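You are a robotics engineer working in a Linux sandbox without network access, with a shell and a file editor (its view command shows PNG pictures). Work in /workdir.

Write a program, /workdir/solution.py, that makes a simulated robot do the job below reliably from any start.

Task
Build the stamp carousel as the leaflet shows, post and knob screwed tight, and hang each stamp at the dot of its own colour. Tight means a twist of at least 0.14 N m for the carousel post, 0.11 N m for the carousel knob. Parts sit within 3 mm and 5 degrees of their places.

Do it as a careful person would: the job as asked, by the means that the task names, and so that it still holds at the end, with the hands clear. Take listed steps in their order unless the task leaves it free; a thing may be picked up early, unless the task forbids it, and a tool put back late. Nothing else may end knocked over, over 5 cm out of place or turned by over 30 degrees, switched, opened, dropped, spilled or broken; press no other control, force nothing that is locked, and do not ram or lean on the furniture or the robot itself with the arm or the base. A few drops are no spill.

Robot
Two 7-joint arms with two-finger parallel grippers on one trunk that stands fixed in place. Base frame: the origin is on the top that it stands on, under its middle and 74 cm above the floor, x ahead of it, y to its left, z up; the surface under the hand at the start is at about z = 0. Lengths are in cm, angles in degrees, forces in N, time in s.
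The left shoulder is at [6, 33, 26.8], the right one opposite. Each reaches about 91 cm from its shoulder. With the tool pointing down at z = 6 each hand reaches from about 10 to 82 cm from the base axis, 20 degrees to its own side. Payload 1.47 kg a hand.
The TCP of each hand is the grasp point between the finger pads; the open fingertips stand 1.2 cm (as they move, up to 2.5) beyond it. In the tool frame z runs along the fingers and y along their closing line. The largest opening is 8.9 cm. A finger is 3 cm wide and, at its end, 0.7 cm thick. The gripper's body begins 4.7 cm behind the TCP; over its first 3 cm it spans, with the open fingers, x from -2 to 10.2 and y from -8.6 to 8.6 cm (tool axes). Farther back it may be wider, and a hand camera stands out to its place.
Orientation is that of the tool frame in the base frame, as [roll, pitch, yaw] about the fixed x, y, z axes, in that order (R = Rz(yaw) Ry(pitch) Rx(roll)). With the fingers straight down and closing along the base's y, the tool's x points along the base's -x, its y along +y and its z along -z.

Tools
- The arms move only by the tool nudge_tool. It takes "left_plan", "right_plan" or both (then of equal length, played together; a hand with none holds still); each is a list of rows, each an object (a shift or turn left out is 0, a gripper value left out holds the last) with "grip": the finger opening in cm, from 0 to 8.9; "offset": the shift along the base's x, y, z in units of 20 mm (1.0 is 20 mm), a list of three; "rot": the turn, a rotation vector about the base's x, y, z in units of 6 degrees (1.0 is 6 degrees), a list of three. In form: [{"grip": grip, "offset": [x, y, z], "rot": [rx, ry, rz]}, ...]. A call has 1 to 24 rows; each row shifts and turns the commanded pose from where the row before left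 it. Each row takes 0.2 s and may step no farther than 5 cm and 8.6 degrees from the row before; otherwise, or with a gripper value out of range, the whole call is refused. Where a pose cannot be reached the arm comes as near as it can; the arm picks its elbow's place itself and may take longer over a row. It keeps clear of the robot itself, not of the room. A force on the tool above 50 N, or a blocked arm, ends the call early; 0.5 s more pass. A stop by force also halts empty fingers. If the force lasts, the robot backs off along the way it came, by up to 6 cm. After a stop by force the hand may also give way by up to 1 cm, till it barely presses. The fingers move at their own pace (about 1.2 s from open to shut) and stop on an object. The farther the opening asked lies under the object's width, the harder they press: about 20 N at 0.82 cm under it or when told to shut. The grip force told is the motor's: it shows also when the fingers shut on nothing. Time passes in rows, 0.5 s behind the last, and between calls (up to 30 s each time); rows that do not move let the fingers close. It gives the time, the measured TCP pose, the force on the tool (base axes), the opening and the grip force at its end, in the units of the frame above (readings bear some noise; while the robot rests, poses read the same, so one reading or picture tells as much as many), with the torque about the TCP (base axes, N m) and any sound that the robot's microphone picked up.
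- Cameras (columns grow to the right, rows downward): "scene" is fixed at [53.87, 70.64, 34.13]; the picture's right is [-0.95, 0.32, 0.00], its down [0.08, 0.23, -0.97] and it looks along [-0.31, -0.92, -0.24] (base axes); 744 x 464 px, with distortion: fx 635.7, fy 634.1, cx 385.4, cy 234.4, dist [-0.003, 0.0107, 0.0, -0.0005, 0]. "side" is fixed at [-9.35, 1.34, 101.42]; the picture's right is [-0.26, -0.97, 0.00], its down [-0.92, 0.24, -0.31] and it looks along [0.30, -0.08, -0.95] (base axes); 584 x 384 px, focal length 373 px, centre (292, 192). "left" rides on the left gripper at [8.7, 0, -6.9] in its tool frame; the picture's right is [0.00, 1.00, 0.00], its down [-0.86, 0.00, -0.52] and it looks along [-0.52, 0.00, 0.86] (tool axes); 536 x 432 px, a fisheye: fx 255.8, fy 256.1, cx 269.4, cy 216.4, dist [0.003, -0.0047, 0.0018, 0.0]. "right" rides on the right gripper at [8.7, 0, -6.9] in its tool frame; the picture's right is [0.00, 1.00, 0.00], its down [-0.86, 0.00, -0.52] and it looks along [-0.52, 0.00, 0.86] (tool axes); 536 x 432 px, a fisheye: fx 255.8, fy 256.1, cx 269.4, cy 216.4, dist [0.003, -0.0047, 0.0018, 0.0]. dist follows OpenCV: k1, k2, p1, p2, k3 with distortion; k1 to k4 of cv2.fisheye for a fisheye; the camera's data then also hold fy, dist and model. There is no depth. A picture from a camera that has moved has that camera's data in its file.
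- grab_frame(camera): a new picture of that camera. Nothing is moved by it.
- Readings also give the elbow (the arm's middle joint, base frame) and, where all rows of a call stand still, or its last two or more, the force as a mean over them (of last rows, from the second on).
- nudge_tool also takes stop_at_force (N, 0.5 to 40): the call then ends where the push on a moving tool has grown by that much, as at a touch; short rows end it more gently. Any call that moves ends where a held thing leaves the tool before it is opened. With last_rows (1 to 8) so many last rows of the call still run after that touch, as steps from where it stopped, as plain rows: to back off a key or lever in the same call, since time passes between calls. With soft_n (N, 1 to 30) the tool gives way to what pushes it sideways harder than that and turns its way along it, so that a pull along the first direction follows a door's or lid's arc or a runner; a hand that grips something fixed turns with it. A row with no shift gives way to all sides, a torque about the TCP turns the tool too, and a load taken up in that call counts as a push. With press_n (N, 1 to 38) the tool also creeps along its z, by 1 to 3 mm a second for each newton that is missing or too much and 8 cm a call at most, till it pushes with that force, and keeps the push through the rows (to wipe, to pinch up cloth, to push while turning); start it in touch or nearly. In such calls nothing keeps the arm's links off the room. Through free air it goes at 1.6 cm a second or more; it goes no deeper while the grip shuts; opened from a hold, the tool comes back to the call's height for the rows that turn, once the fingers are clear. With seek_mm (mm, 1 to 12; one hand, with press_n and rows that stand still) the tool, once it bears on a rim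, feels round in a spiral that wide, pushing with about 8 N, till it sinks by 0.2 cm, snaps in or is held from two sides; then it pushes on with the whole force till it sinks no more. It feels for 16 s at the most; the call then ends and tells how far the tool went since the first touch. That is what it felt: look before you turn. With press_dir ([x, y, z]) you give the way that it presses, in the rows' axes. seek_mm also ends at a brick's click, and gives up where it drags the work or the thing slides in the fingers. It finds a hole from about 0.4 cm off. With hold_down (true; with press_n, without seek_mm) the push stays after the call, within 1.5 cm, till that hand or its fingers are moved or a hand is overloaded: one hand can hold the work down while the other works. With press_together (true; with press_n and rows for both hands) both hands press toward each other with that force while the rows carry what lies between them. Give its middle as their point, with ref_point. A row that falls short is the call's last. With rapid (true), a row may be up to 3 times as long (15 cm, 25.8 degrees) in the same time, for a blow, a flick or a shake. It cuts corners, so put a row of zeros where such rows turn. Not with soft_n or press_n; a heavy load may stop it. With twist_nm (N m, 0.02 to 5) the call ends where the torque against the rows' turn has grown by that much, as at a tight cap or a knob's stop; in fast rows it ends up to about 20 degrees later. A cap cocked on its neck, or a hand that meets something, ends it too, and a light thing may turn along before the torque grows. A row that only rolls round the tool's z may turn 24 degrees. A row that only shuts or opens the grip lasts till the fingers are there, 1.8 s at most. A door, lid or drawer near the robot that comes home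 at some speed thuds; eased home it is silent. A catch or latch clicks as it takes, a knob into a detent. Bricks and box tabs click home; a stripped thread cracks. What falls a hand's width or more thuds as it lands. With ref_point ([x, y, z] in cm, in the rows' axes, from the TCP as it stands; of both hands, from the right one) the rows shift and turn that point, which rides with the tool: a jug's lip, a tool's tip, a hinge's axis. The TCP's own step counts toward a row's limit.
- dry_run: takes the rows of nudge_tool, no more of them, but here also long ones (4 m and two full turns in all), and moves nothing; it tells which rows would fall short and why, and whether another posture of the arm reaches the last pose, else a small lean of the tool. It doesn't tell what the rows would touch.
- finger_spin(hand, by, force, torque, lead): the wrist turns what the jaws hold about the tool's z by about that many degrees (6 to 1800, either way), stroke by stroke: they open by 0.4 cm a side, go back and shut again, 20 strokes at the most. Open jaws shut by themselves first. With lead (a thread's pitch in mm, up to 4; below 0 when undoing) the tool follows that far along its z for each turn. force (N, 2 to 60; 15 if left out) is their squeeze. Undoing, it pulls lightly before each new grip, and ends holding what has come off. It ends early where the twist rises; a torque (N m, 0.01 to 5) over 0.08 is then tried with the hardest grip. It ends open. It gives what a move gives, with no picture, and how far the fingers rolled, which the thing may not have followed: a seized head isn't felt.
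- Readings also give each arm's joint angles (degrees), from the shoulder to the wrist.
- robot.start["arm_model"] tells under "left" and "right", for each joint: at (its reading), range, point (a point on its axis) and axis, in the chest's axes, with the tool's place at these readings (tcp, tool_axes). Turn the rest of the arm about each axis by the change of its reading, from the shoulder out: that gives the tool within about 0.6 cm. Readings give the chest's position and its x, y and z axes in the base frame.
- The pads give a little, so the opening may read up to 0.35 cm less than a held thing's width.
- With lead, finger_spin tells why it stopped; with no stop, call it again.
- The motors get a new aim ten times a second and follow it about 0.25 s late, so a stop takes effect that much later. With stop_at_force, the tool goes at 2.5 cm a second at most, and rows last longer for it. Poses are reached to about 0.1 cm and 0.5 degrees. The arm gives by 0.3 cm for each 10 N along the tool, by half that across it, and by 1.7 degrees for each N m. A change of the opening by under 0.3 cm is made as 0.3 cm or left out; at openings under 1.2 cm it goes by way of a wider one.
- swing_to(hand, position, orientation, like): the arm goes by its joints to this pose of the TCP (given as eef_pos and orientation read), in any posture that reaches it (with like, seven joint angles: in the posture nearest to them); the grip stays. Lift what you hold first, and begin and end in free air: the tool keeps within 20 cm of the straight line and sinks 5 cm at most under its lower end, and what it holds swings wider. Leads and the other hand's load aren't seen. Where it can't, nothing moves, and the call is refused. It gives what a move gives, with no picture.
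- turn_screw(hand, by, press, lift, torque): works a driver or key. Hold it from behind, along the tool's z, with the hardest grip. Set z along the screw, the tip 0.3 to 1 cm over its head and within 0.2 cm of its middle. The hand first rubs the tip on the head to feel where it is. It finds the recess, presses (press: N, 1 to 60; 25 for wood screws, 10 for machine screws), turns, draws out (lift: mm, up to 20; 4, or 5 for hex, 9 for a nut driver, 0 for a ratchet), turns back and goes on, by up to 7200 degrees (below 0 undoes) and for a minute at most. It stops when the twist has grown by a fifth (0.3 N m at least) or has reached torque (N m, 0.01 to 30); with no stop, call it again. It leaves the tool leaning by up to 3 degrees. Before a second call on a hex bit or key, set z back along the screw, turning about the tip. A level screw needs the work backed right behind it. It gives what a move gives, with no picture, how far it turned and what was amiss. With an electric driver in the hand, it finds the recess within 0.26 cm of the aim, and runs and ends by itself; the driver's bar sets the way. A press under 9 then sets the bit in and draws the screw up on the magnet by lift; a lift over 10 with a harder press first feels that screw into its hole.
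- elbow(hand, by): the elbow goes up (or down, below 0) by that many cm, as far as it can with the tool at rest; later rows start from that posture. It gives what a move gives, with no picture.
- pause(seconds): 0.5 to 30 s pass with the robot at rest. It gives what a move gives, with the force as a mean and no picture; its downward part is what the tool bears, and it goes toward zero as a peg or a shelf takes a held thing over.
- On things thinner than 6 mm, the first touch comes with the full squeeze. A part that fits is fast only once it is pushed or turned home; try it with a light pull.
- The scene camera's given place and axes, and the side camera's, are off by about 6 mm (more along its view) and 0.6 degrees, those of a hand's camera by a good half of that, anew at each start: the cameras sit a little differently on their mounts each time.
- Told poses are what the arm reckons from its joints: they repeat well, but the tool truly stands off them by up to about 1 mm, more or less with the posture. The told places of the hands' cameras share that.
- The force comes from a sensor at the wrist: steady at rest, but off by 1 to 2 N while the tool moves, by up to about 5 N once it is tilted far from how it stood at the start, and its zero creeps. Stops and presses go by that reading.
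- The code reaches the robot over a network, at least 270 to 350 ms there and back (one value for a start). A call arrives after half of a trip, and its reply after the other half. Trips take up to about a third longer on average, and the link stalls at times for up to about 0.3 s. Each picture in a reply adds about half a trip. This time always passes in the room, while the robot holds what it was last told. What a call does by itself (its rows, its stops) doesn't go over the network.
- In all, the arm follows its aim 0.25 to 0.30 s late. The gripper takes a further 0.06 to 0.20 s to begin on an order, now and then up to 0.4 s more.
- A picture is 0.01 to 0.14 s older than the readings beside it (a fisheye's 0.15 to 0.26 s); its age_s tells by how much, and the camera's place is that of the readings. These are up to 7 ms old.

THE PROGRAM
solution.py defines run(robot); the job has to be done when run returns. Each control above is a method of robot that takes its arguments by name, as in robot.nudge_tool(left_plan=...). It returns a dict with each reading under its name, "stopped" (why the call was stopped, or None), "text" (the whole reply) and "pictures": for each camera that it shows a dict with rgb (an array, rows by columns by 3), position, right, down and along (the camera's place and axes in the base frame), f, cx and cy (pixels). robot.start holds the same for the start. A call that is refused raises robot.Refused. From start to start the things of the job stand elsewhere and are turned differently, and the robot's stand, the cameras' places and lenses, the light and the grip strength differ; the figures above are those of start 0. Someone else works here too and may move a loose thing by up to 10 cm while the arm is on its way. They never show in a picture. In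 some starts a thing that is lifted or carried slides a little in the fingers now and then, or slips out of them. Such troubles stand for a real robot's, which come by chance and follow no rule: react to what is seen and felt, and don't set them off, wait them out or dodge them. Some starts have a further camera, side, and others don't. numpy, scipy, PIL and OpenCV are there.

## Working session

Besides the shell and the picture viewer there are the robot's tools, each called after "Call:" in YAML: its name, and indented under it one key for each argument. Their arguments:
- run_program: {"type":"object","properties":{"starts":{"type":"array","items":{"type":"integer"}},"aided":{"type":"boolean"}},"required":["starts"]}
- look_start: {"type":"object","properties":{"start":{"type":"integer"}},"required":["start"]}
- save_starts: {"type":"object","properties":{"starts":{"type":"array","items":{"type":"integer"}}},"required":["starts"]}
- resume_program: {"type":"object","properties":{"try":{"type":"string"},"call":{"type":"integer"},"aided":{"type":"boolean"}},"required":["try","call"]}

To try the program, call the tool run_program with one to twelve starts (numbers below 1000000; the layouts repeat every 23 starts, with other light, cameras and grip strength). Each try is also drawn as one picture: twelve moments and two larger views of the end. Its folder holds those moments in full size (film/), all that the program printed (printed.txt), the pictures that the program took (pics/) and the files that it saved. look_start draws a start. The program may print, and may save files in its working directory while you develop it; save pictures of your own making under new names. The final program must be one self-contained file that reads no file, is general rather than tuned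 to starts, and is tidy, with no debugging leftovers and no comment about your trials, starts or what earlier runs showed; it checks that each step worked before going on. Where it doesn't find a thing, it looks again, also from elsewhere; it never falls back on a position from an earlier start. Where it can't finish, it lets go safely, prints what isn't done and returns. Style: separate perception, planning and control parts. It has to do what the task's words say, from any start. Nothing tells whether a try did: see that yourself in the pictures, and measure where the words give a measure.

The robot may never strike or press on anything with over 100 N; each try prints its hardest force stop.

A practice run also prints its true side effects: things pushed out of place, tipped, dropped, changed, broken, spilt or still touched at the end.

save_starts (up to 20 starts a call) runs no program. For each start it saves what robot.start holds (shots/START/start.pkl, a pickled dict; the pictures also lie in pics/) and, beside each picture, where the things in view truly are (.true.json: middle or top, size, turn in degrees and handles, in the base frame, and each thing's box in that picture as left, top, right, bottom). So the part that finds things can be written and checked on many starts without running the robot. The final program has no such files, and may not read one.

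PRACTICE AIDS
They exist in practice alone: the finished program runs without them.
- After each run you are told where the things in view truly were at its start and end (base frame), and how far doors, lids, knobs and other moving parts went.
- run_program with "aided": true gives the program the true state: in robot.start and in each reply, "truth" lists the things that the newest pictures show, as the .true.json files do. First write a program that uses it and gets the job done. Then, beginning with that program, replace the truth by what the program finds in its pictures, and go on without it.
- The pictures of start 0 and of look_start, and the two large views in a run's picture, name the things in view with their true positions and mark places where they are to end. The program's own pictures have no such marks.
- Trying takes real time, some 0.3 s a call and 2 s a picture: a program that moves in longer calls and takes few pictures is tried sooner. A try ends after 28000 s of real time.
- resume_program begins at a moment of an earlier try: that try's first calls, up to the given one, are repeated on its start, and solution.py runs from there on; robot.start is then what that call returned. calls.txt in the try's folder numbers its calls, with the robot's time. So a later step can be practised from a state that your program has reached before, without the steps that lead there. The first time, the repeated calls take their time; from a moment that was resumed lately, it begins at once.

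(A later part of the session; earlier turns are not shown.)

```bash
cd /workdir && cat src/00_head.py src/08_solids.py src/10_kit.py src/12_robot.py
```

```text
"""Builds the stamp carousel as its leaflet shows.

Lengths are in cm, angles in degrees and forces in N, all in the base frame
unless a name says otherwise. The file has five parts: the shapes of the kit
and the robot, perception, planning, control, and the job itself.
"""
import contextlib
import functools
import itertools
from dataclasses import dataclass, field, replace

import cv2
import numpy as np
from scipy import ndimage
from scipy.sparse.csgraph import dijkstra
from scipy.spatial.transform import Rotation

UP = np.array([0.0, 0.0, 1.0])


class Trouble(Exception):
    """A step did not work out; the message says what was seen or felt."""


def unit(v):
    v = np.asarray(v, float)
    return v / np.maximum(np.linalg.norm(v, axis=-1, keepdims=True), 1e-12)


def norm(v):
    return np.linalg.norm(v, axis=-1)


def turn(axis, angle):
    return Rotation.from_rotvec(unit(axis) * angle, degrees=True).as_matrix()


def rotvec(rot):
    return Rotation.from_matrix(rot).as_rotvec(degrees=True)


def heading(angle):
    a = np.radians(angle)
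    return np.stack([np.cos(a), np.sin(a), np.zeros_like(a)], -1)


def azimuth(v):
    return float(np.degrees(np.arctan2(v[1], v[0])))


def wrap(angle, period=360.0):
    return (angle + period / 2) % period - period / 2


def angle_between(a, b):
    return float(np.degrees(np.arccos(np.clip(unit(a) @ unit(b), -1, 1))))


def grid(xs, ys):
    """Points on the table, indexed by x and then by y."""
    return np.stack(np.meshgrid(xs, ys, [0.0], indexing="ij"), -1)[:, :, 0]


@dataclass(frozen=True, eq=False)
class Pose:
    """A rigid frame: its origin and its axes (the columns of rot)."""
    pos: np.ndarray
    rot: np.ndarray = field(default_factory=lambda: np.eye(3))

    @staticmethod
    def upright(x, y, z=0.0, yaw=0.0):
        return Pose(np.array([x, y, z], float), turn(UP, yaw))

    def __matmul__(self, other):
        return Pose(self.pos + self.rot @ other.pos, self.rot @ other.rot)

    def __call__(self, points):
        return np.asarray(points, float) @ self.rot.T + self.pos

    def inverse(self):
        return Pose(-self.rot.T @ self.pos, self.rot.T)

    def shifted(self, by):
        return Pose(self.pos + by, self.rot)

    def turned(self, rot, about):
        return Pose(about + rot @ (self.pos - about), rot @ self.rot)

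    def toward(self, other, share):
        step = Rotation.from_rotvec(rotvec(other.rot @ self.rot.T) * share, degrees=True)
        return Pose(self.pos + share * (other.pos - self.pos), step.as_matrix() @ self.rot)

    @property
    def axis(self):
        return self.rot[:, 2]

    @property
    def yaw(self):
        return azimuth(self.rot[:, 0])

    @property
    def tilt(self):
        return angle_between(self.axis, UP)
# =============================================================================
# Shapes
# =============================================================================

EDGE_SPACING = 0.25


class Solid:
    """A piece of a part that can be drawn in outline and can hide what lies behind it."""
    low = high = np.zeros(3)
    paint = None

    def contains(self, points):
        return np.zeros(points.shape[:-1], bool)

    def hides(self, points, eye):
        ray = eye - points + 1e-9
        a, b = (self.low - points) / ray, (self.high - points) / ray
        enter, leave = np.minimum(a, b).max(1).clip(0), np.maximum(a, b).min(1).clip(None, 1)
        hit = enter < leave
        if hit.any():
            t = enter[hit, None] + (leave - enter)[hit, None] * np.linspace(0.03, 0.97, 14)
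            hit[hit] = self.contains(points[hit, None] + t[..., None] * ray[hit, None]).any(1)
        return hit


def spaced(a, b, spacing=EDGE_SPACING):
    count = max(1, round(norm(b - a) / spacing))
    return a + (np.arange(count)[:, None] + 0.5) / count * (b - a)


def across(points, tangents, outward, eye):
    """Outward directions that are square to an edge and to the line of sight."""
    normals = unit(np.cross(tangents, eye - points))
    return normals * np.sign((normals * outward).sum(-1, keepdims=True))


class Lathe(Solid):
    """A turned piece round the z axis, given by (radius, height) corners from the bottom up."""

    def __init__(self, paint, *corners):
        self.paint = paint
        self.profile = np.array([(0, corners[0][1]), *corners, (0, corners[-1][1])], float)
        step = np.diff(self.profile, axis=0)
        self.normals = unit(step[:, ::-1] * (1, -1))
        radius = self.profile[:, 0].max()
        self.low = np.array([-radius, -radius, corners[0][1]])
        self.high = np.array([radius, radius, corners[-1][1]])

    def contains(self, points):
        r, z = self.profile.T
        return norm(points[..., :2]) < np.interp(points[..., 2], z + 1e-6 * np.arange(len(z)), r)

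    def outline(self, eye):
        away, bearing = max(norm(eye[:2]), 1e-6), azimuth(eye)
        found = []
        for a, b, (nr, nz) in zip(self.profile, self.profile[1:], self.normals):
            cosine = (nr * a[0] + nz * (a[1] - eye[2])) / (nr * away + 1e-9)
            if abs(cosine) < 1:
                for angle in np.degrees(np.arccos(cosine)) * np.array([-1, 1]):
                    out, rz = heading(bearing + angle), spaced(a, b, 1.4 * EDGE_SPACING)
                    found.append((rz[:, :1] * out + rz[:, 1:] * UP, np.tile(nr * out + nz * UP, (len(rz), 1))))
        for (r, z), below, above in zip(self.profile[1:], self.normals, self.normals[1:]):
            if below[0] * above[1] > below[1] * above[0]:
                out = heading(np.arange(0, 360, min(30, np.degrees(EDGE_SPACING / r))))
                points = r * out + z * UP
                faces = [n[0] * out + n[1] * UP for n in (below, above)]
                facing = [(face * (eye - points)).sum(1, keepdims=True) for face in faces]
                rim = (facing[0] * facing[1] < 0)[:, 0]
                normals = unit(faces[0] * abs(facing[1]) + faces[1] * abs(facing[0]))
                found.append((points[rim], normals[rim]))
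        return tuple(np.vstack(column) for column in zip(*found))


class Prism(Solid):
    """An upright piece whose plan is a polygon, with its corners given anticlockwise."""
    GRAIN = 0.05

    def __init__(self, paint, corners, bottom, top):
        self.paint = paint
        self.corners = np.column_stack([corners, np.zeros(len(corners))])
        self.low, self.high = self.corners.min(0) + bottom * UP, self.corners.max(0) + top * UP
        cells = np.round((self.corners - self.low)[:, :2] / self.GRAIN).astype(np.int32)
        self._plan = cv2.fillPoly(np.zeros(cells.max(0)[::-1] + 2, np.uint8), [cells], 1) > 0
        following = np.roll(self.corners, -1, 0)
        self._ways = unit(following - self.corners)
        edges = [spaced(a, b) for a, b in zip(self.corners, following)]
        self._points = np.vstack(edges)
        self._tangents = np.repeat(self._ways, [len(edge) for edge in edges], 0)

    def contains(self, points):
        cells = np.round((points - self.low)[..., :2] / self.GRAIN).astype(int)
        return self._plan[cells[..., 1], cells[..., 0]]

    def outline(self, eye):
        outward = np.cross(self._tangents, UP)
        front = (outward * (eye - self._points)).sum(1) > 0
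        found = [(self._points[~front] + self.high[2] * UP, self._tangents[~front], outward[~front] + UP),
                 (self._points[front] + self.low[2] * UP, self._tangents[front], outward[front] - UP)]
        if self.high[2] - self.low[2] > 2 * EDGE_SPACING:
            found.append((self._points[front] + self.high[2] * UP, self._tangents[front], outward[front] - UP))
            sides = np.cross(self._ways, UP)
            for corner, before, after in zip(self.corners, np.roll(sides, 1, 0), sides):
                if (before @ (eye - corner)) * (after @ (eye - corner)) < 0:
                    points = spaced(corner + self.low[2] * UP, corner + self.high[2] * UP)
                    found.append((points, points * 0 + UP, points * 0 + before + after))
        points, tangents, outward = (np.vstack(column) for column in zip(*found))
        return points, across(points, tangents, outward, eye)


class Circles(Solid):
    """Level circles on an upper face: dots and the mouths of holes."""

    def __init__(self, centres, radius):
        out = heading(np.arange(0, 360, min(30, np.degrees(EDGE_SPACING / radius))))
        self._points = np.vstack([np.add(centre, radius * out) for centre in centres]) + 0.02 * UP
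        self._outward = np.tile(out, (len(centres), 1))

    def outline(self, eye):
        return self._points, across(self._points, np.cross(UP, self._outward), self._outward, eye)


def rectangle(length, width):
    return np.array([(-1, -1), (1, -1), (1, 1), (-1, 1)]) * (length / 2, width / 2)
# Colours as (lightness, red over green, blue over green): logarithms, against the bare table.
# Each has a middle value and the leeway on either side of it.
PAINTS = {
    "bare": ((0.0, 0.0, 0.0), (0.45, 0.015, 0.02)), "dark": ((-1.55, -0.02, 0.02), (0.8, 0.06, 0.1)),
    "wood": ((-0.72, 0.19, -0.3), (0.45, 0.1, 0.2)), "sheet": ((-0.3, -0.04, 0.09), (0.35, 0.03, 0.05)),
    "plate": ((-0.4, -0.1, 0.14), (0.35, 0.03, 0.04)), "steel": ((-0.52, -0.02, 0.02), (0.24, 0.05, 0.07)),
    "blue": ((-0.7, -0.5, 0.95), (0.4, 0.29, 0.42)), "orange": ((-0.65, 0.68, -1.2), (0.4, 0.2, 0.7)),
    "white": ((0.1, -0.01, 0.02), (0.35, 0.03, 0.04)), "green": ((-0.93, -1.0, -0.75), (0.4, 0.48, 0.35)),
    "purple": ((-0.7, 0.6, 1.0), (0.4, 0.29, 0.4)), "red": ((-0.82, 1.3, -0.06), (0.45, 0.55, 0.18)),
    "black": ((-1.2, 0.0, -0.01), (0.5, 0.06, 0.11)), "yellow": ((-0.48, 0.13, -1.5), (0.47, 0.07, 0.8)),
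    "teal": ((-0.65, -1.35, 0.04), (0.4, 0.69, 0.08)), "brown": ((-1.05, 0.34, -0.3), (0.28, 0.08, 0.16)),
    "grey": ((-0.58, -0.035, 0.05), (0.22, 0.025, 0.045)), "pink": ((-0.23, 0.56, 0.33), (0.3, 0.13, 0.1))}
UPRIGHT = Pose(np.zeros(3))
ON_PLATE = Pose(1.2 * UP)


def lying(height, tilt=90.0, spin=0.0):
    """A resting pose with the axis tipped toward x and its lower end that high."""
    return Pose(height * UP, turn((0, 1, 0), tilt) @ turn(UP, spin))


ANY_LEAN = (0, -20, 20, -40, 40, -55, 55)
PAD_DEPTH = 1.75
SPARE = 1.7


@dataclass(frozen=True)
class Handle:
    """Where and how a part is gripped."""
    height: float                               # on the part's axis
    width: float
    leans: tuple = ANY_LEAN                     # of the tool, the best first
    floor: float = 0.3                          # the least height for the fingertips
    sides: tuple = tuple(range(0, 360, 15))     # that the hand's camera may be on
    on_pads: tuple = (1.4, PAD_DEPTH)           # how far toward the pads' lower edge, and beyond the TCP
    spare: float = SPARE                        # by how much the open fingers exceed the width
    slants: tuple = (1.0,)                      # of the way in: 1 is along the fingers, 0 straight down

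    def by_the_tips(self):
        """The same grip with the fingers hardly reaching past the part, for where there is little room."""
        return replace(self, leans=(-35, 35, -25, 25, -45, 45, -55, 55, 70), floor=min(self.floor, 0.5),
                       sides=tuple(np.arange(0, 360, 7.5)), on_pads=(-0.9, 2.0), spare=0.9, slants=(1.0, 0.0))


class Shape:
    """A part of the kit. It stands on z = 0 with its axis along z.

    barrels are cylinders (end, end, radius) that enclose it, and period is the least turn about z
    after which it looks the same (0: any). It stands in one of the poses stands and is gripped by
    its handle; it may come to lie in one of falls and is then gripped by one of its side_handles.
    """

    def __init__(self, name, solids, barrels, handle=None, side_handles=(), stands=(UPRIGHT,), falls=(), period=0):
        self.name, self.solids, self.period = name, solids, period
        self.handle, self.side_handles, self.stands, self.falls = handle, side_handles or [handle], stands, falls
        self.barrels = np.array([np.r_[a, b, radius] for a, b, radius in barrels], float)
        self.height = max(solid.high[2] for solid in solids)

    def outline(self, eye):
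        return tuple(np.vstack(column) for column in zip(*(solid.outline(eye) for solid in self.solids)))

    def filling(self):
        """Points strewn through each painted solid."""
        rng = np.random.default_rng(0)
        strewn = [(solid, rng.uniform(solid.low, solid.high, (1500, 3))) for solid in self.solids if solid.paint]
        return [(solid, points[solid.contains(points)]) for solid, points in strewn]

    def hull(self):
        """Points that span the part."""
        return scattered(np.vstack([points for _, points in self.filling]), 36)

    def radius(self):
        return norm(self.hull[:, :2]).max() + 0.1

    def probes(self):
        """Points well inside the part, with the paint that they show from every side."""
        found = []
        for solid, points in self.filling:
            margin = np.minimum(0.35, 0.3 * (solid.high - solid.low))
            for shift in np.vstack([np.diag(margin), -np.diag(margin)]):
                points = points[((points + shift > solid.low) & (points + shift < solid.high)).all(1)]
                points = points[solid.contains(points + shift)]
            found.append((solid.paint, scattered(points, 24 if solid.paint == "sheet" else 10)))
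        return found


def scattered(points, count):
    """Some of the points, as far from each other as may be."""
    chosen, apart = [], norm(points - points.mean(0))
    for _ in range(count):
        chosen.append(points[apart.argmax()])
        apart = np.minimum(apart, norm(points - chosen[-1]))
    return np.array(chosen)


def barrel(radius, bottom, top):
    return bottom * UP, top * UP, radius


class Stamp(Shape):
    """A knob stamp; its label faces along x."""
    WIDTH, BLOCK_TOP, KNOB_RADIUS = 1.9, 1.3, 1.12

    def __init__(self, colour, length, knob_bottom, top):
        self.length, self.knob_bottom = length, knob_bottom
        r, droop = self.KNOB_RADIUS, np.degrees((length / 2 - self.KNOB_RADIUS) / (top - 2.0))
        knob = Handle(top - 1.05, 2.25, floor=knob_bottom + 0.5)
        super().__init__(f"{colour} stamp", [
            Prism("wood", rectangle(self.WIDTH, length), 0.15, self.BLOCK_TOP),
            Lathe("wood", (0.4, 1.0), (0.4, knob_bottom + 0.3)),
            Lathe(colour, (r - 0.25, knob_bottom), (r, knob_bottom + 0.35), (r, top - 0.72),
                  (r - 0.22, top - 0.25), (r - 0.72, top))],
            [((0, -length / 2, 0.65), (0, length / 2, 0.65), 1.15), barrel(0.4, 0, top), barrel(r, knob_bottom, top)],
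            knob, [knob, Handle(0.7, self.WIDTH, sides=(90, 270)), Handle(0.7, length, sides=(0, 180))],
            falls=[lying(0.95, 88.0), lying(length / 2 + 0.2, 90.0 + droop, 90.0)], period=180)

    def probes(self):
        """The neck counts with the block, which the label may cover."""
        (wood, block), _, knob = super().probes
        return [(wood, np.vstack([block, np.linspace(1.6 * UP, (self.knob_bottom - 1) * UP, 6)])), knob]


class ForkDisc(Shape):
    """A disc with a hub and a fork for each stamp; colours run anticlockwise from x."""
    THICKNESS, HUB_TOP, DOT_RADIUS = 0.22, 2.2, 0.76

    def __init__(self, name, reach, core, hub, leans, colours, stamp_size):
        self.reach, self.colours = reach, colours
        self.stamps = [Stamp(colour, *stamp_size) for colour in colours]
        self.seat = reach - 1.57
        self.bearings = np.arange(len(colours)) * 360 / len(colours)
        self.dots = heading(self.bearings) * (reach - 3.55) + self.THICKNESS * UP
        arm, slot, root = 1.26, 0.48, reach - 2.1
        half = [(np.sqrt(core ** 2 - arm ** 2), arm), (reach - 0.25, arm), (reach, arm - 0.2), (reach, slot + 0.25),
                (reach - 0.5, slot), (root + 0.3, slot), (root + 0.05, slot / 2)]
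        fork = np.array([(x, -y, 0) for x, y in half] + [(x, y, 0) for x, y in half[::-1]])
        plan = np.vstack([fork @ turn(UP, bearing).T for bearing in self.bearings])[:, :2]
        super().__init__(name, [
            Prism("sheet", plan, 0.0, self.THICKNESS), Lathe("dark", (hub, 0.0), (hub, self.HUB_TOP)),
            Circles(self.dots, self.DOT_RADIUS), Circles([self.HUB_TOP * UP], 0.52)],
            [barrel(reach, 0, 0.3), barrel(hub, 0, self.HUB_TOP)], Handle(1.4, 2 * hub, leans, 0.5), period=360)

    def probes(self):
        return super().probes + [(colour, dot[None]) for colour, dot in zip(self.colours, self.dots)]

    def place_of(self, stamp):
        """How the stamp hangs in its fork: block across the fork, label outward."""
        bearing = self.bearings[self.stamps.index(stamp)]
        return Pose(self.seat * heading(bearing) + (self.THICKNESS - stamp.knob_bottom) * UP, turn(UP, bearing))


FOOT = Shape("foot", [Lathe("dark", (5.7, 0.0), (6.0, 0.3), (6.0, 0.95), (1.5, 1.8)),
                      Lathe(None, (0.38, 1.7), (0.38, 2.8))], [barrel(6.0, 0, 1.8), barrel(0.4, 0, 2.8)])
POST = Shape("post", [Lathe("steel", (1.2, 0.0), (1.2, 5.8)), Lathe("steel", (0.48, 5.6), (0.48, 16.35)),
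                      Lathe(None, (0.3, 16.2), (0.3, 17.3))],
             [barrel(1.2, 0, 5.8), barrel(0.5, 0, 16.35), barrel(0.3, 0, 17.3)],
             Handle(11.65, 1.0), [Handle(4.6, 2.4)], stands=(UPRIGHT, ON_PLATE), falls=[lying(1.2)])
COLLAR = Handle(2.6, 2.4, (-46, -54, 66))
SPACER = Shape("spacer", [Lathe("dark", (1.03, 0.0), (1.03, 6.2)), Circles([6.2 * UP], 0.53)], [barrel(1.05, 0, 6.2)],
               Handle(4.25, 2.1), stands=(UPRIGHT, ON_PLATE), falls=[lying(1.03)])
KNOB = Shape("knob", [Lathe("dark", (0.84, 0.0), (0.84, 1.25)),
                      Lathe("dark", (1.3, 1.2), (1.5, 1.37), (1.5, 2.3), (1.25, 2.58))], [barrel(1.5, 0, 2.6)],
             Handle(1.7, 3.0, ANY_LEAN[:5]), stands=(UPRIGHT, ON_PLATE), falls=[lying(1.5), lying(2.58, 180.0)])
PEG_PLATE = Shape("peg plate", [Prism("plate", rectangle(10.4, 5.0), 0.0, 1.2)],
                  [((-5.2, y, 0.6), (5.2, y, 0.6), 0.8) for y in (-1.8, -0.6, 0.6, 1.8)], period=180)
LARGE_DISC = ForkDisc("large disc", 8.1, 4.0, 1.2, (40, 48),
                      ["blue", "orange", "white", "green", "purple", "red", "black", "yellow"], (4.0, 4.55, 6.65))
SMALL_DISC = ForkDisc("small disc", 6.1, 2.2, 1.15, (0, 20), ["teal", "brown", "grey", "pink"], (3.0, 3.95, 6.1))
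DISC_OF = {stamp: disc for disc in (LARGE_DISC, SMALL_DISC) for stamp in disc.stamps}
KIT = [FOOT, PEG_PLATE, POST, LARGE_DISC, SMALL_DISC, *DISC_OF, SPACER, KNOB]

# The stack on the foot: the height of each part's lower end, and of the tip that it goes over.
SEAT = {POST: 1.8, LARGE_DISC: 7.6, SPACER: 9.8, SMALL_DISC: 16.0, KNOB: 18.3}
TIP = {shape: FOOT.height if shape is POST else SEAT[POST] + POST.height for shape in SEAT}
# Capsules round the links of the left arm, from its shoulder with all joints
# at zero: link, two ends, radius. The right arm is its mirror image.
LINK_CAPSULES = [
    (0, (0, 0, -25), (0, 0, -11), 4.8), (1, (0, 0, -10), (0, 3, -1), 4.9),
    (2, (0, -7, 0), (0, -7, 11.5), 4.9), (2, (0, -3.5, 11.5), (0, 0, 11.5), 4.8),
    (2, (0, 0, 15), (0, 0, 19), 4.8), (3, (1, 0, 22), (5.25, -2.5, 29.3), 4.7),
    (4, (5.25, 7, 29.3), (-2.5, 7, 38.5), 4.7), (4, (-2.5, 3.5, 38.5), (-2.5, 0, 38.5), 4.7),
    (4, (-2.5, 0, 42), (-2.5, 0, 49), 4.7), (5, (-2.5, 1, 51), (-2.5, 6, 62), 3.9),
    (6, (-2.5, 5, 63.5), (-2.5, -2, 63.5), 4.3), (6, (-6.3, 0, 63.5), (-10.1, 0, 63.5), 4.3),
    (6, (-10.1, 0, 67), (-10.1, 0, 70.5), 4.4)]
MAST_CAPSULES = [((0, 0, 1), (0, 0, 4.5), 5.0), ((0, 0, 11), (-19, 0, 85), 2.3),
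                 *(((5.2, y, 10.4), (-8, y, 10.4), 1.5) for y in (-2, 0, 2))]
RIGHT_FLANGE = np.array([6.0, -33.0, 0.0])
HEADROOM = 75.0
TOOL_DOWN = np.diag([-1.0, 1.0, -1.0])
CAMERA_AT = np.array([8.7, 0.0, -6.9])
CAMERA_LEAN = 31.0
HAND_PLAN = Pose(np.zeros(3), np.roll(np.eye(3), 1, 0))


def fixtures():
    """Spheres round the camera mast and the flanges of the arms."""
    rims = [np.r_[RIGHT_FLANGE * (1, side, 1) + 5.3 * heading(angle), 1.3]
            for side in (1, -1) for angle in range(0, 360, 24)]
    return np.vstack([rims] + [beads(*capsule, 2.0) for capsule in MAST_CAPSULES])


def keep_out():
    """Spheres round the arms' pedestals into which the robot lets neither hand."""
    return np.vstack([beads(foot + (x, 0, 1), foot + (x, 0, top), radius, 2.0)
                      for foot in (RIGHT_FLANGE, RIGHT_FLANGE * (1, -1, 1))
                      for x, top, radius in ((0.5, 19, 7.0), (2.1, 7.3, 6.7), (-2.1, 7.3, 6.7))])


def beads(a, b, radius, spacing=3.0):
    """Spheres (x, y, z, radius) that fill a capsule."""
    count = int(np.ceil(norm(np.subtract(b, a)) / spacing)) + 1
    return np.column_stack([np.linspace(a, b, count), np.full(count, radius)])


def fingertip(gap):
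    """How far the fingertips stand beyond the TCP at this opening."""
    return np.sqrt(5.5 ** 2 - (gap / 2 - 0.9) ** 2) - 3.0


def hand_spheres(gap):
    """Spheres round the gripper and its camera, in the tool frame."""
    tip, half = fingertip(gap), gap / 2
    side = [(x, half + 0.4, tip - back, 0.5) for x in (-1.1, 0, 1.1) for back in (0.5, 1.6, 2.8)]
    side += [(x, half + 1.2, tip - 4.6, 1.0) for x in (-0.7, 0.7)]
    side += [(0, half + 2.7, tip - 6.1, 1.0), (0, 4.7 + 0.34 * gap, -4.5 - 0.25 * gap, 1.0),
             (0, 3.1, -6.8, 2.3), (0, 2.4, -10, 2.9), (0, 1.5, -13.3, 3.6)]
    middle = [(0, 0, -6.8, 2.3), (0, 0, -10, 2.9), (-4.4, 0, -9.8, 2.1), (-4.4, 0, -11.4, 2.1),
              (9.2, 0, -8.5, 2.1), (6.8, 0, -10.4, 1.0), (4.8, 0, -11.9, 1.0)]
    return np.vstack([side, np.multiply(side, (1, -1, 1, 1)), middle])


@functools.lru_cache(maxsize=64)
def hand_solids(gap):
    """What the hand hides from its camera, as prisms in the frame HAND_PLAN."""
    tip, half = fingertip(gap), gap / 2 - 0.05
    finger = np.array([(half, tip + 0.1), (half, tip - 4.2), (half + 2.2, tip - 4.2), (half + 1.3, tip - 3.3),
                       (half + 1.2, tip - 1.2), (half + 0.85, tip + 0.1)])
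    knuckle = np.array([(half + 0.2, tip - 4.0), (half + 0.2, tip - 6.0), (0.8, -5.5), (7.0, -7.0),
                        (5.7 + 0.36 * gap, -4.1 - 0.25 * gap), (half + 3.4, tip - 5.0), (half + 2.2, tip - 3.8)])
    solids = [Prism("dark", rectangle(11.0, 8.0) - (0, 8.5), -2.4, 2.4)]
    for corners, depth in ((finger, 1.65), (knuckle, 1.6)):
        solids += [Prism("dark", corners * (side, 1), -depth, depth) for side in (1, -1)]
    return solids
```

```bash
cd /workdir && cat src/20_camera.py src/22_room.py src/24_fit.py src/26_calib.py src/30_bench.py
```

```text
# =============================================================================
# Perception
# =============================================================================

class Mount:
    """How a hand camera truly sits, counted from the place that the robot tells for it."""

    def __init__(self):
        self.error = Pose(np.zeros(3))


class Picture:
    """One picture of a hand camera, with colours scaled so that the bare table reads one."""
    FIELD = 61.0

    def __init__(self, data, tool, gap, mount, body):
        axes = np.column_stack([data["right"], data["down"], data["along"]])
        self.told = Pose(np.array(data["position"], float), Rotation.from_matrix(axes).as_matrix())
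        self.tool, self.gap, self.mount, self.load = tool, gap, mount, []
        self.focal = np.array([data["f"], data.get("fy", data["f"])], float)
        self.centre = np.array([data["cx"], data["cy"]], float)
        self.distortion = np.r_[np.array(data.get("dist", np.zeros(4)), float)[::-1], 1.0]
        self.rgb = cv2.GaussianBlur(np.asarray(data["rgb"], np.float32), (0, 0), 0.7)
        self.size = np.array(self.rgb.shape[1::-1])
        self.depth = self._robot_depth(body)
        self.rgb /= self._table_colour()

    @property
    def camera(self):
        return self.told @ self.mount.error

    def _robot_depth(self, body):
        """For each pixel, how far one sees before the robot's body is in the way."""
        depth = np.full(self.size[::-1], 1e3, np.float32)
        eye, ring = self.camera.pos, heading(np.arange(0, 360, 30))
        for *centre, radius in body[np.argsort(-norm(body[:, :3] - eye))]:
            ray = centre - eye
            if norm(ray) > radius + 1 and angle_between(ray, self.camera.axis) < 100:
                facing = Rotation.align_vectors([ray], [UP])[0].as_matrix()
                rim = centre + ring @ facing.T * radius / np.sqrt(1 - (radius / norm(ray)) ** 2)
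                cv2.fillPoly(depth, [np.round(self.project(rim)).astype(np.int32)], float(norm(ray) - radius / 2))
        return depth

    def _table_colour(self):
        """The commonest light colour where the picture may show the table."""
        spots = grid(np.arange(0, 52, 1.0), np.arange(-90, 40, 1.0)).reshape(-1, 3)
        spots = spots[np.argsort(norm(spots - self.camera.pos))]
        colours = self.colours(spots[self.shows(spots)][:2500])
        if len(colours) < 50:
            colours = self.rgb[::8, ::8].reshape(-1, 3)
        light = colours.sum(1)
        return np.median(colours[light >= np.percentile(light, 40)], 0).clip(8)

    def project(self, points, camera=None):
        local = (camera or self.camera).inverse()(points)
        aside = norm(local[..., :2]) + 1e-9
        angle = np.arctan2(aside, local[..., 2])
        stretch = angle * np.polyval(self.distortion, angle ** 2) / aside
        return local[..., :2] * stretch[..., None] * self.focal + self.centre

    def covers(self, pixels, border=3):
        inside = ((pixels > border) & (pixels < self.size - 1 - border)).all(-1)
        return inside & (norm((pixels - self.centre) / self.focal) < np.radians(self.FIELD))

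    def sample(self, pixels, layer=None):
        layer = self.rgb if layer is None else layer
        flat = pixels.reshape(-1, 2).astype(np.float32)
        rows = np.resize(flat, (len(flat) // 1024 + 1, 1024, 2))
        values = cv2.remap(layer, rows, None, cv2.INTER_LINEAR, borderMode=cv2.BORDER_REPLICATE)
        return values.reshape(-1, *layer.shape[2:])[:len(flat)].reshape(*pixels.shape[:-1], *layer.shape[2:])

    def colours(self, points):
        return self.sample(self.project(points))

    def shows(self, points, things=(), through=()):
        """Which points are in the picture and behind neither the robot, its load nor the things.

        The solids named in through hide nothing.
        """
        eye, pixels = self.camera.pos, self.project(points)
        seen = self.covers(pixels)
        column, row = pixels[seen].astype(int).T
        seen[seen] = norm(points[seen] - eye) < self.depth[row, column]
        for solids, pose in [(hand_solids(self.gap), self.tool @ HAND_PLAN)] + [
                (thing.shape.solids, thing.pose) for thing in [*self.load, *things]]:
            local = pose.inverse()
            for solid in solids:
                if solid not in through:
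                    seen[seen] = ~solid.hides(local(points[seen]), local(eye))
        return seen
@dataclass(frozen=True)
class Line:
    """A straight line on the table: a point on it, and the azimuth of its free side."""
    point: np.ndarray
    facing: float

    def distance(self, points):
        return (points - self.point) @ heading(self.facing)


@dataclass(frozen=True)
class Room:
    """The wall on the right and the leaflet, which leans back from its lower edge to the rear wall."""
    walls: tuple
    leaflet: Line = Line(np.array([47.0, 0.0, 0.0]), 180.0)
    SLOPE = np.radians(60.0)
    DEPTH = 15.0

    @staticmethod
    def around(body):
        """The tightest room that the robot could stand in as it does."""
        walls = []
        for facing in (80.0, 100.0):
            reach = (body[:, :3] @ heading(facing) - body[:, 3]).min() - 2.5
            walls.append(Line(reach * heading(facing), facing))
        return Room(tuple(walls))

    def distance(self, points):
        ahead, z = self.leaflet.distance(points), points[..., 2]
        return np.minimum.reduce([ahead * np.sin(self.SLOPE) + z * np.cos(self.SLOPE), ahead + self.DEPTH,
                                  HEADROOM - z, *(wall.distance(points) for wall in self.walls)])


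def find_wall(pictures):
    """The nearest long straight edge on the right of the table, or None."""
    cell, depth, frame = 0.25, 60.0, Pose.upright(25.0, -38.0, yaw=-90.0)
    sideways = np.arange(-27, 27, 0.75)
    points = frame(grid(np.arange(-6, depth + 6, cell), sideways))
    total, count = np.zeros(points.shape[:2]), np.zeros(points.shape[:2])
    for picture in pictures:
        pixels = picture.project(points)
        step = 1.5 * unit(picture.project(points + (0, 0.1, 0)) - pixels)
        near, far = picture.sample(pixels + step), picture.sample(pixels - step)
        contrast = norm(near - far) / (norm(near + far) / 2 + 0.4)
        seen = picture.shows(points)
        total += seen * ndimage.maximum_filter1d(seen * contrast ** 2 / (contrast ** 2 + 0.06 ** 2), 3, 0)
        count += seen
    offsets, angles = np.arange(0, depth, cell), np.arange(-12, 12.1, 0.5)
    rows = np.round((6 + offsets[:, None, None] + np.tan(np.radians(angles))[:, None] * sideways) / cell)
    cells = rows.astype(int).clip(0, len(points) - 1), np.arange(len(sideways))
    score = total[cells].sum(-1) / count[cells].sum(-1).clip(0.4 * len(sideways))
    score -= ndimage.minimum_filter1d(score, int(5 / cell), 0)
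    best = score.max(1)
    peaks = (best == ndimage.maximum_filter1d(best, int(4 / cell))) & (best > max(0.3, 0.6 * best.max()))
    if not peaks.any():
        return None
    first = peaks.argmax()
    return Line(frame((offsets[first], 0, 0)), 90.0 - angles[score[first].argmax()])


def find_leaflet(pictures, wall):
    """The leaflet's lower edge: where its print looks the same from every place. None if nowhere."""
    sideways, upward, _ = np.moveaxis(grid(np.arange(-18, 18, 0.5), np.arange(3, 22, 0.5)), -1, 0)[..., None]
    best, best_agreement = None, 0.6
    for ahead in np.arange(18, 42, 0.5):
        point, seen = wall.point + 36 * heading(wall.facing) + ahead * heading(wall.facing - 90), None
        for facing in wall.facing + 90 + np.array([0, -2, 2, -4, 4]):
            slope = UP * np.sin(Room.SLOPE) - heading(facing) * np.cos(Room.SLOPE)
            points = point + sideways * heading(facing + 90) + upward * slope
            seen = np.array([picture.shows(points) for picture in pictures]) if seen is None else seen
            grey = np.array([picture.sample(picture.project(points)).mean(-1) for picture in pictures])
            detail = ndimage.gaussian_filter(grey, (0, 0.8, 0.8)) - ndimage.gaussian_filter(grey, (0, 3, 3))
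            detail = detail.clip(-0.1, 0.1) * seen
            power = (detail ** 2).sum(0)
            agreement = (detail.sum(0) ** 2 - power).sum() / (((seen.sum(0) - 1) * power).sum() + 1.0)
            if agreement > best_agreement:
                best, best_agreement = Line(point, facing), agreement
    return best
@dataclass(frozen=True)
class Thing:
    """A shape at a pose.

    support is the share of its outline that pictures bore out, and label is the weight of what
    has been seen of a stamp's label facing the way that the pose says.
    """
    shape: Shape
    pose: Pose
    support: float = 0.0
    label: float = 0.0

    def at(self, pose):
        return replace(self, pose=pose)

    @property
    def middle(self):
        return self.pose(self.shape.height / 2 * UP)

    @property
    def hull(self):
        return self.pose(self.shape.hull)

    @property
    def handles(self):
        return [self.shape.handle, self.shape.handle.by_the_tips()] if self.stands else self.shape.side_handles

    @property
    def stands(self):
        return self.pose.tilt < 20


class Trace:
    """The outline of a thing as one picture should show it, and the edges that lie near it."""
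    FAINT = 0.035

    def __init__(self, thing, picture, others, reach):
        eye = picture.camera.pos
        points, normals = thing.shape.outline(thing.pose.inverse()(eye))
        points, normals = thing.pose(points), normals @ thing.pose.rot.T
        seen = picture.shows(points + 0.06 * normals, [thing]) & picture.shows(points, others)
        self.picture, self.points, normals = picture, points[seen], normals[seen]
        self.pixels = picture.project(self.points)
        along = unit(picture.project(self.points + 0.02 * unit(np.cross(normals, eye - self.points))) - self.pixels)
        self.normals = along[:, ::-1] * (1, -1)
        self.reach = int(np.ceil(reach)) + 1
        steps = np.arange(-self.reach - 1, self.reach + 2)[:, None, None]
        strip = picture.sample(self.pixels[:, None, None] + steps * self.normals[:, None, None]
                               + np.array([-1.2, 0, 1.2])[:, None] * along[:, None, None])
        line = strip.mean(2)
        self.slope = norm(line[:, 2:] - line[:, :-2]) / 2
        askew = norm(strip[:, 1:-1, 2] - strip[:, 1:-1, 0]) / 2.4
        contrast = (self.slope - 0.6 * askew).clip(0) / (line[:, 1:-1].mean(2) + 0.25)
        self.strength = contrast ** 2 / (contrast ** 2 + self.FAINT ** 2)

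    def shifts(self, moved, camera=None):
        """How far the outline would move across itself, in pixels."""
        return ((self.picture.project(moved, camera) - self.pixels) * self.normals).sum(-1)

    def edges(self, doubt):
        """For each point the offset of its likeliest edge, and how much that edge counts."""
        before, here, after = self.slope[:, :-2], self.slope[:, 1:-1], self.slope[:, 2:]
        offsets = (np.arange(1 - self.reach, self.reach)
                   + (0.5 * (before - after) / np.minimum(before - 2 * here + after, -1e-6)).clip(-0.5, 0.5))
        weight = ((here >= before) & (here >= after)) * self.strength[:, 1:-1] * np.exp(-0.5 * (offsets / doubt) ** 2)
        best = (weight * np.sqrt(here)).argmax(1)[:, None]
        return tuple(np.take_along_axis(a, best, 1)[:, 0] for a in (offsets, weight))


def displaced(frame, step):
    """The motion given by a shift and a turn (six numbers) in the frame's own axes."""
    return frame @ Pose(step[:3], Rotation.from_rotvec(step[3:], degrees=True).as_matrix()) @ frame.inverse()


def sensitivity(traces, frame):
    """Pixels of outline shift for each of the six ways of displacing a thing."""
    steps = 0.01 * np.eye(6)
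    return np.vstack([np.column_stack([trace.shifts(displaced(frame, step)(trace.points)) / 0.01 for step in steps])
                      for trace in traces])


def best_vote(traces, jacobian, span, rng):
    """The displacement within the span that lays most of the outline on edges."""
    count = {1: 100, 2: 900, 3: 2500}.get(np.count_nonzero(span), 4000)
    steps = rng.uniform(-1, 1, (count, 6)) * span
    steps[0] = 0
    reach = traces[0].reach
    strength = np.vstack([trace.strength * np.sqrt(trace.slope / ndimage.maximum_filter1d(trace.slope + 1e-6, 5, 1))
                          for trace in traces])
    strength = ndimage.gaussian_filter1d(strength, 0.3 + reach / 14, 1) - 0.5 * ndimage.uniform_filter1d(strength, 9, 1)
    some = rng.permutation(len(strength))[:500]
    offsets = np.round(steps @ jacobian[some].T).astype(int).clip(-reach, reach) + reach
    return steps[strength[some, offsets].mean(1).argmax()]


def fit(thing, pictures, span, frame=None, others=()):
    """Move a thing till its outline lies on the pictures' edges.

    span tells how far it may be off along and about the three axes of the frame,
    which is the thing's own unless another is given.
    """
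    rng, span = np.random.default_rng(0), np.array(span, float)
    frame, total = frame or thing.pose, np.zeros(6)
    reach = 2.0
    for share, doubt in ((0, 0), (1, 0), (0.3, 0), (0, 1.5), (0, 1.0), (0, 0.8), (0, 0.8)):
        traces = [Trace(thing, picture, others, max(reach * share, 3)) for picture in pictures]
        if sum(len(trace.points) for trace in traces) < 12:
            return replace(thing, support=0.0)
        jacobian = sensitivity(traces, frame)
        if doubt:
            offsets, weight = (np.concatenate(column) for column in zip(*(trace.edges(doubt) for trace in traces)))
            prior = np.diag(4 / (span + 1e-6) ** 2)
            step = np.linalg.solve(jacobian.T * weight @ jacobian + prior,
                                   jacobian.T @ (weight * offsets) - prior @ total)
        elif share:
            step = best_vote(traces, jacobian, span * share, rng)
        else:
            reach = min(40.0, np.percentile(norm(jacobian * span), 90))
            continue
        motion = displaced(frame, step)
        thing, frame, total = thing.at(motion @ thing.pose), motion @ frame, total + step
    return replace(thing, support=float(weight.mean()))
def calibrate(mount, things, pictures, doubts):
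    """Adjust the camera's mount together with the places of upright things; returns the things."""
    count, nudges = len(things), [displaced(Pose(np.zeros(3)), step) for step in 0.01 * np.eye(6)]
    for doubt in doubts:
        normal = np.diag(np.r_[np.full(6, 10.0), np.full(3 * count, 0.1)])
        pull = np.zeros(len(normal))
        pull[:6] = -10.0 * np.r_[mount.error.pos, rotvec(mount.error.rot)]
        for k, thing in enumerate(things):
            columns = np.r_[0:6, 6 + 3 * k:9 + 3 * k]
            for picture in pictures:
                trace = Trace(thing, picture, things[:k] + things[k + 1:], 2 * doubt + 1)
                if len(trace.points) > 8:
                    offsets, weight = trace.edges(doubt)
                    jacobian = np.column_stack(
                        [trace.shifts(trace.points, picture.camera @ nudge) / 0.01 for nudge in nudges]
                        + [sensitivity([trace], thing.pose)[:, (0, 1, 5)]])
                    normal[np.ix_(columns, columns)] += jacobian.T * weight @ jacobian
                    pull[columns] += jacobian.T @ (weight * offsets)
        step = np.linalg.solve(normal, pull)
        mount.error = mount.error @ displaced(Pose(np.zeros(3)), step[:6])
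        things = [replace(thing, pose=thing.pose @ Pose.upright(x, y, yaw=yaw))
                  for thing, (x, y, yaw) in zip(things, step[6:].reshape(-1, 3))]
    return things
class Bench:
    """What is known of the table: the room, the parts of the kit, and whatever else stands there."""
    SEEN = 0.33

    def __init__(self, room):
        self.room, self.clutter, self.calibrated = room, None, False
        self.things, self.mounted, self._doubted = {}, set(), {}

    def others(self, *shapes):
        return [thing for shape, thing in self.things.items() if shape not in shapes]

    def loose(self):
        return [shape for shape in self.things if shape.handle and shape not in self.mounted]

    def neighbours(self, shape, reach=16.0):
        """The loose parts near a part, the nearest first."""
        apart = {other: norm(self.things[other].middle - self.things[shape].middle) - other.radius
                 for other in self.loose() if other is not shape}
        return sorted((other for other in apart if apart[other] < reach), key=apart.get)

    def forget(self, shape):
        self.things.pop(shape, None)
        self.mounted.discard(shape)

    def seat(self, shape):
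        """Where a part belongs on the carousel as that now stands."""
        if shape in DISC_OF:
            return self.things[DISC_OF[shape]].pose @ DISC_OF[shape].place_of(shape)
        yaw = self.things[LARGE_DISC].pose.yaw if shape is SMALL_DISC else 0.0
        return Pose.upright(*self.things[FOOT].pose.pos[:2], SEAT[shape], yaw)

    def put(self, thing, mounted=False):
        """Note where a thing is; what rides on it goes along."""
        shape = thing.shape
        if shape in self.things and (shape is FOOT or shape in self.mounted):
            motion = thing.pose @ self.things[shape].pose.inverse()
            riders = self.mounted if shape is FOOT else [s for s in self.mounted if DISC_OF.get(s) is shape]
            self.things.update({s: self.things[s].at(motion @ self.things[s].pose) for s in riders})
        self.things[shape] = thing
        self.mounted |= {shape} if mounted else set()

    def note_wall(self, pictures):
        wall = find_wall(pictures)
        self.room = replace(self.room, walls=(wall,)) if wall else self.room

    def refit(self, shape, pictures):
        """Look for a resting thing where it was last seen, and tell whether it is there."""
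        others, views = self.others(shape), best_views(self.things[shape], pictures)
        thing, score = fit_on_table(self.things[shape], views, 0.7, others) if views else (None, 0.0)
        if score > self.SEEN:
            self.put(read_label(thing, pictures, others))
        return score > self.SEEN

    def gone(self, picture):
        """The loose parts that the picture shows to have left their places."""
        return [shape for shape in self.loose() if norm(self.things[shape].middle - picture.camera.pos) < 40
                and has_vanished(self.things[shape], picture, self.others(shape))]

    def doubt(self, shape):
        """Note that a picture did not show a part, and tell whether that is news: a survey outweighs one picture."""
        before, self._doubted[shape] = self._doubted.get(shape, np.inf), self.things[shape].middle
        return norm(self._doubted[shape] - before) > 0.6

    def refit_carousel(self, pictures, disc=None):
        """Follow the carousel by the given disc, else by its highest one or its foot, and tell whether it is seen."""
        disc = disc or next((disc for disc in (SMALL_DISC, LARGE_DISC) if disc in self.mounted), None)
        if not disc:
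            return self.refit(FOOT, pictures)
        level = self.things[disc].at(Pose.upright(*self.seat(disc).pos, self.things[disc].pose.yaw))
        others = self.others(disc)
        thing = fit_on_post(level, best_views(level, pictures), others)
        outline = sum(len(Trace(thing, picture, others, 1).points) for picture in pictures) * EDGE_SPACING
        seen = outline > 25 and thing.support > 0.4 and paint_match(thing, pictures, others) > 0.45
        if seen:
            self._put_disc(thing)
        return seen

    def _put_disc(self, thing):
        self.put(self.things[FOOT].at(Pose.upright(*thing.middle[:2])))
        self.put(thing)

    def refit_mounted(self, shape, pictures, needed=0.7 * SEEN):
        """Measure a part that isn't a disc on the carousel, and tell whether it is seen near its seat."""
        span = (0.7, 0.4, 0.05, 2, 2, 16) if shape in DISC_OF else (0.2, 0.2, 0.8, 0, 0, 0)
        seat, others = self.seat(shape), self.others(shape)
        backward = shape in self.mounted and abs(wrap(self.things[shape].pose.yaw - seat.yaw)) > 90
        thing = Thing(shape, seat @ Pose.upright(0, 0, yaw=180 * backward), label=0.5)
        views = best_views(thing, pictures, 3)
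        thing = fit(thing, views, span, thing.pose @ Pose(shape.handle.height * UP), others)
        seen = thing.support * paint_match(thing, views, others) > needed if views else False
        if seen:
            self.put(read_label(thing, views, others), mounted=True)
        return seen

    def sits_well(self, stamp, distance, angle):
        """Whether a stamp was last seen in its fork, within that distance and angle of its place."""
        if stamp not in self.mounted:
            return False
        seat, thing = self.seat(stamp), self.things[stamp]
        return (norm(thing.middle - thing.at(seat).middle) < distance
                and norm(rotvec(thing.pose.rot @ seat.rot.T)) < angle)

    def take_stock(self, pictures, held=None):
        """Check every resting thing against the pictures of a survey, and seek those that are not there."""
        mount = pictures[0].mount
        if not self.calibrated:
            foot, _ = find(FOOT, Evidence(pictures, self.room), [], FOOT.stands)
            if not foot:
                return
            calibrate(mount, [foot], pictures, (4, 3, 2, 1.5, 1))
            self.note_wall(pictures)
            self.room = replace(self.room, leaflet=find_leaflet(pictures, self.room.walls[0]) or self.room.leaflet)
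        evidence = Evidence(pictures, self.room)
        if self.mounted and not self.refit_carousel(pictures):
            self._seek_carousel(evidence)
        missing = [shape for shape in KIT if shape is not held and shape not in self.mounted
                   and not (shape is FOOT and self.mounted) and not (shape in self.things and self.refit(shape, pictures))]
        for shape in missing:
            self.forget(shape)
        for shape in missing:
            self._seek(shape, evidence)
        if not self.calibrated:
            for thing in calibrate(mount, [thing for thing in self.others() if thing.stands], pictures, (1.5, 1, 0.8)):
                self.put(thing)
            self.calibrated = True
        self.clutter = Clutter(evidence, self.others(), self.room)

    def _seek_carousel(self, evidence):
        shape = LARGE_DISC if LARGE_DISC in self.mounted else FOOT
        thing, score = find(shape, evidence, [], [Pose(SEAT.get(shape, 0.0) * UP)])
        if score > self.SEEN * 0.7:
            self.put(thing) if shape is FOOT else self._put_disc(thing)

    def _seek(self, shape, evidence):
        known = self.others(shape)
        if DISC_OF.get(shape) in self.mounted and self.refit_mounted(shape, evidence.pictures, self.SEEN):
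            return
        thing, score = find(shape, evidence, known, shape.stands)
        if score < 0.55 and shape.falls:
            thing, score = max((thing, score), find(shape, evidence, known, shape.falls), key=lambda pair: pair[1])
        if score > self.SEEN and not (shape in DISC_OF and is_other_stamp(thing, evidence.pictures, known)):
            self.put(read_label(thing, evidence.pictures, known))
```

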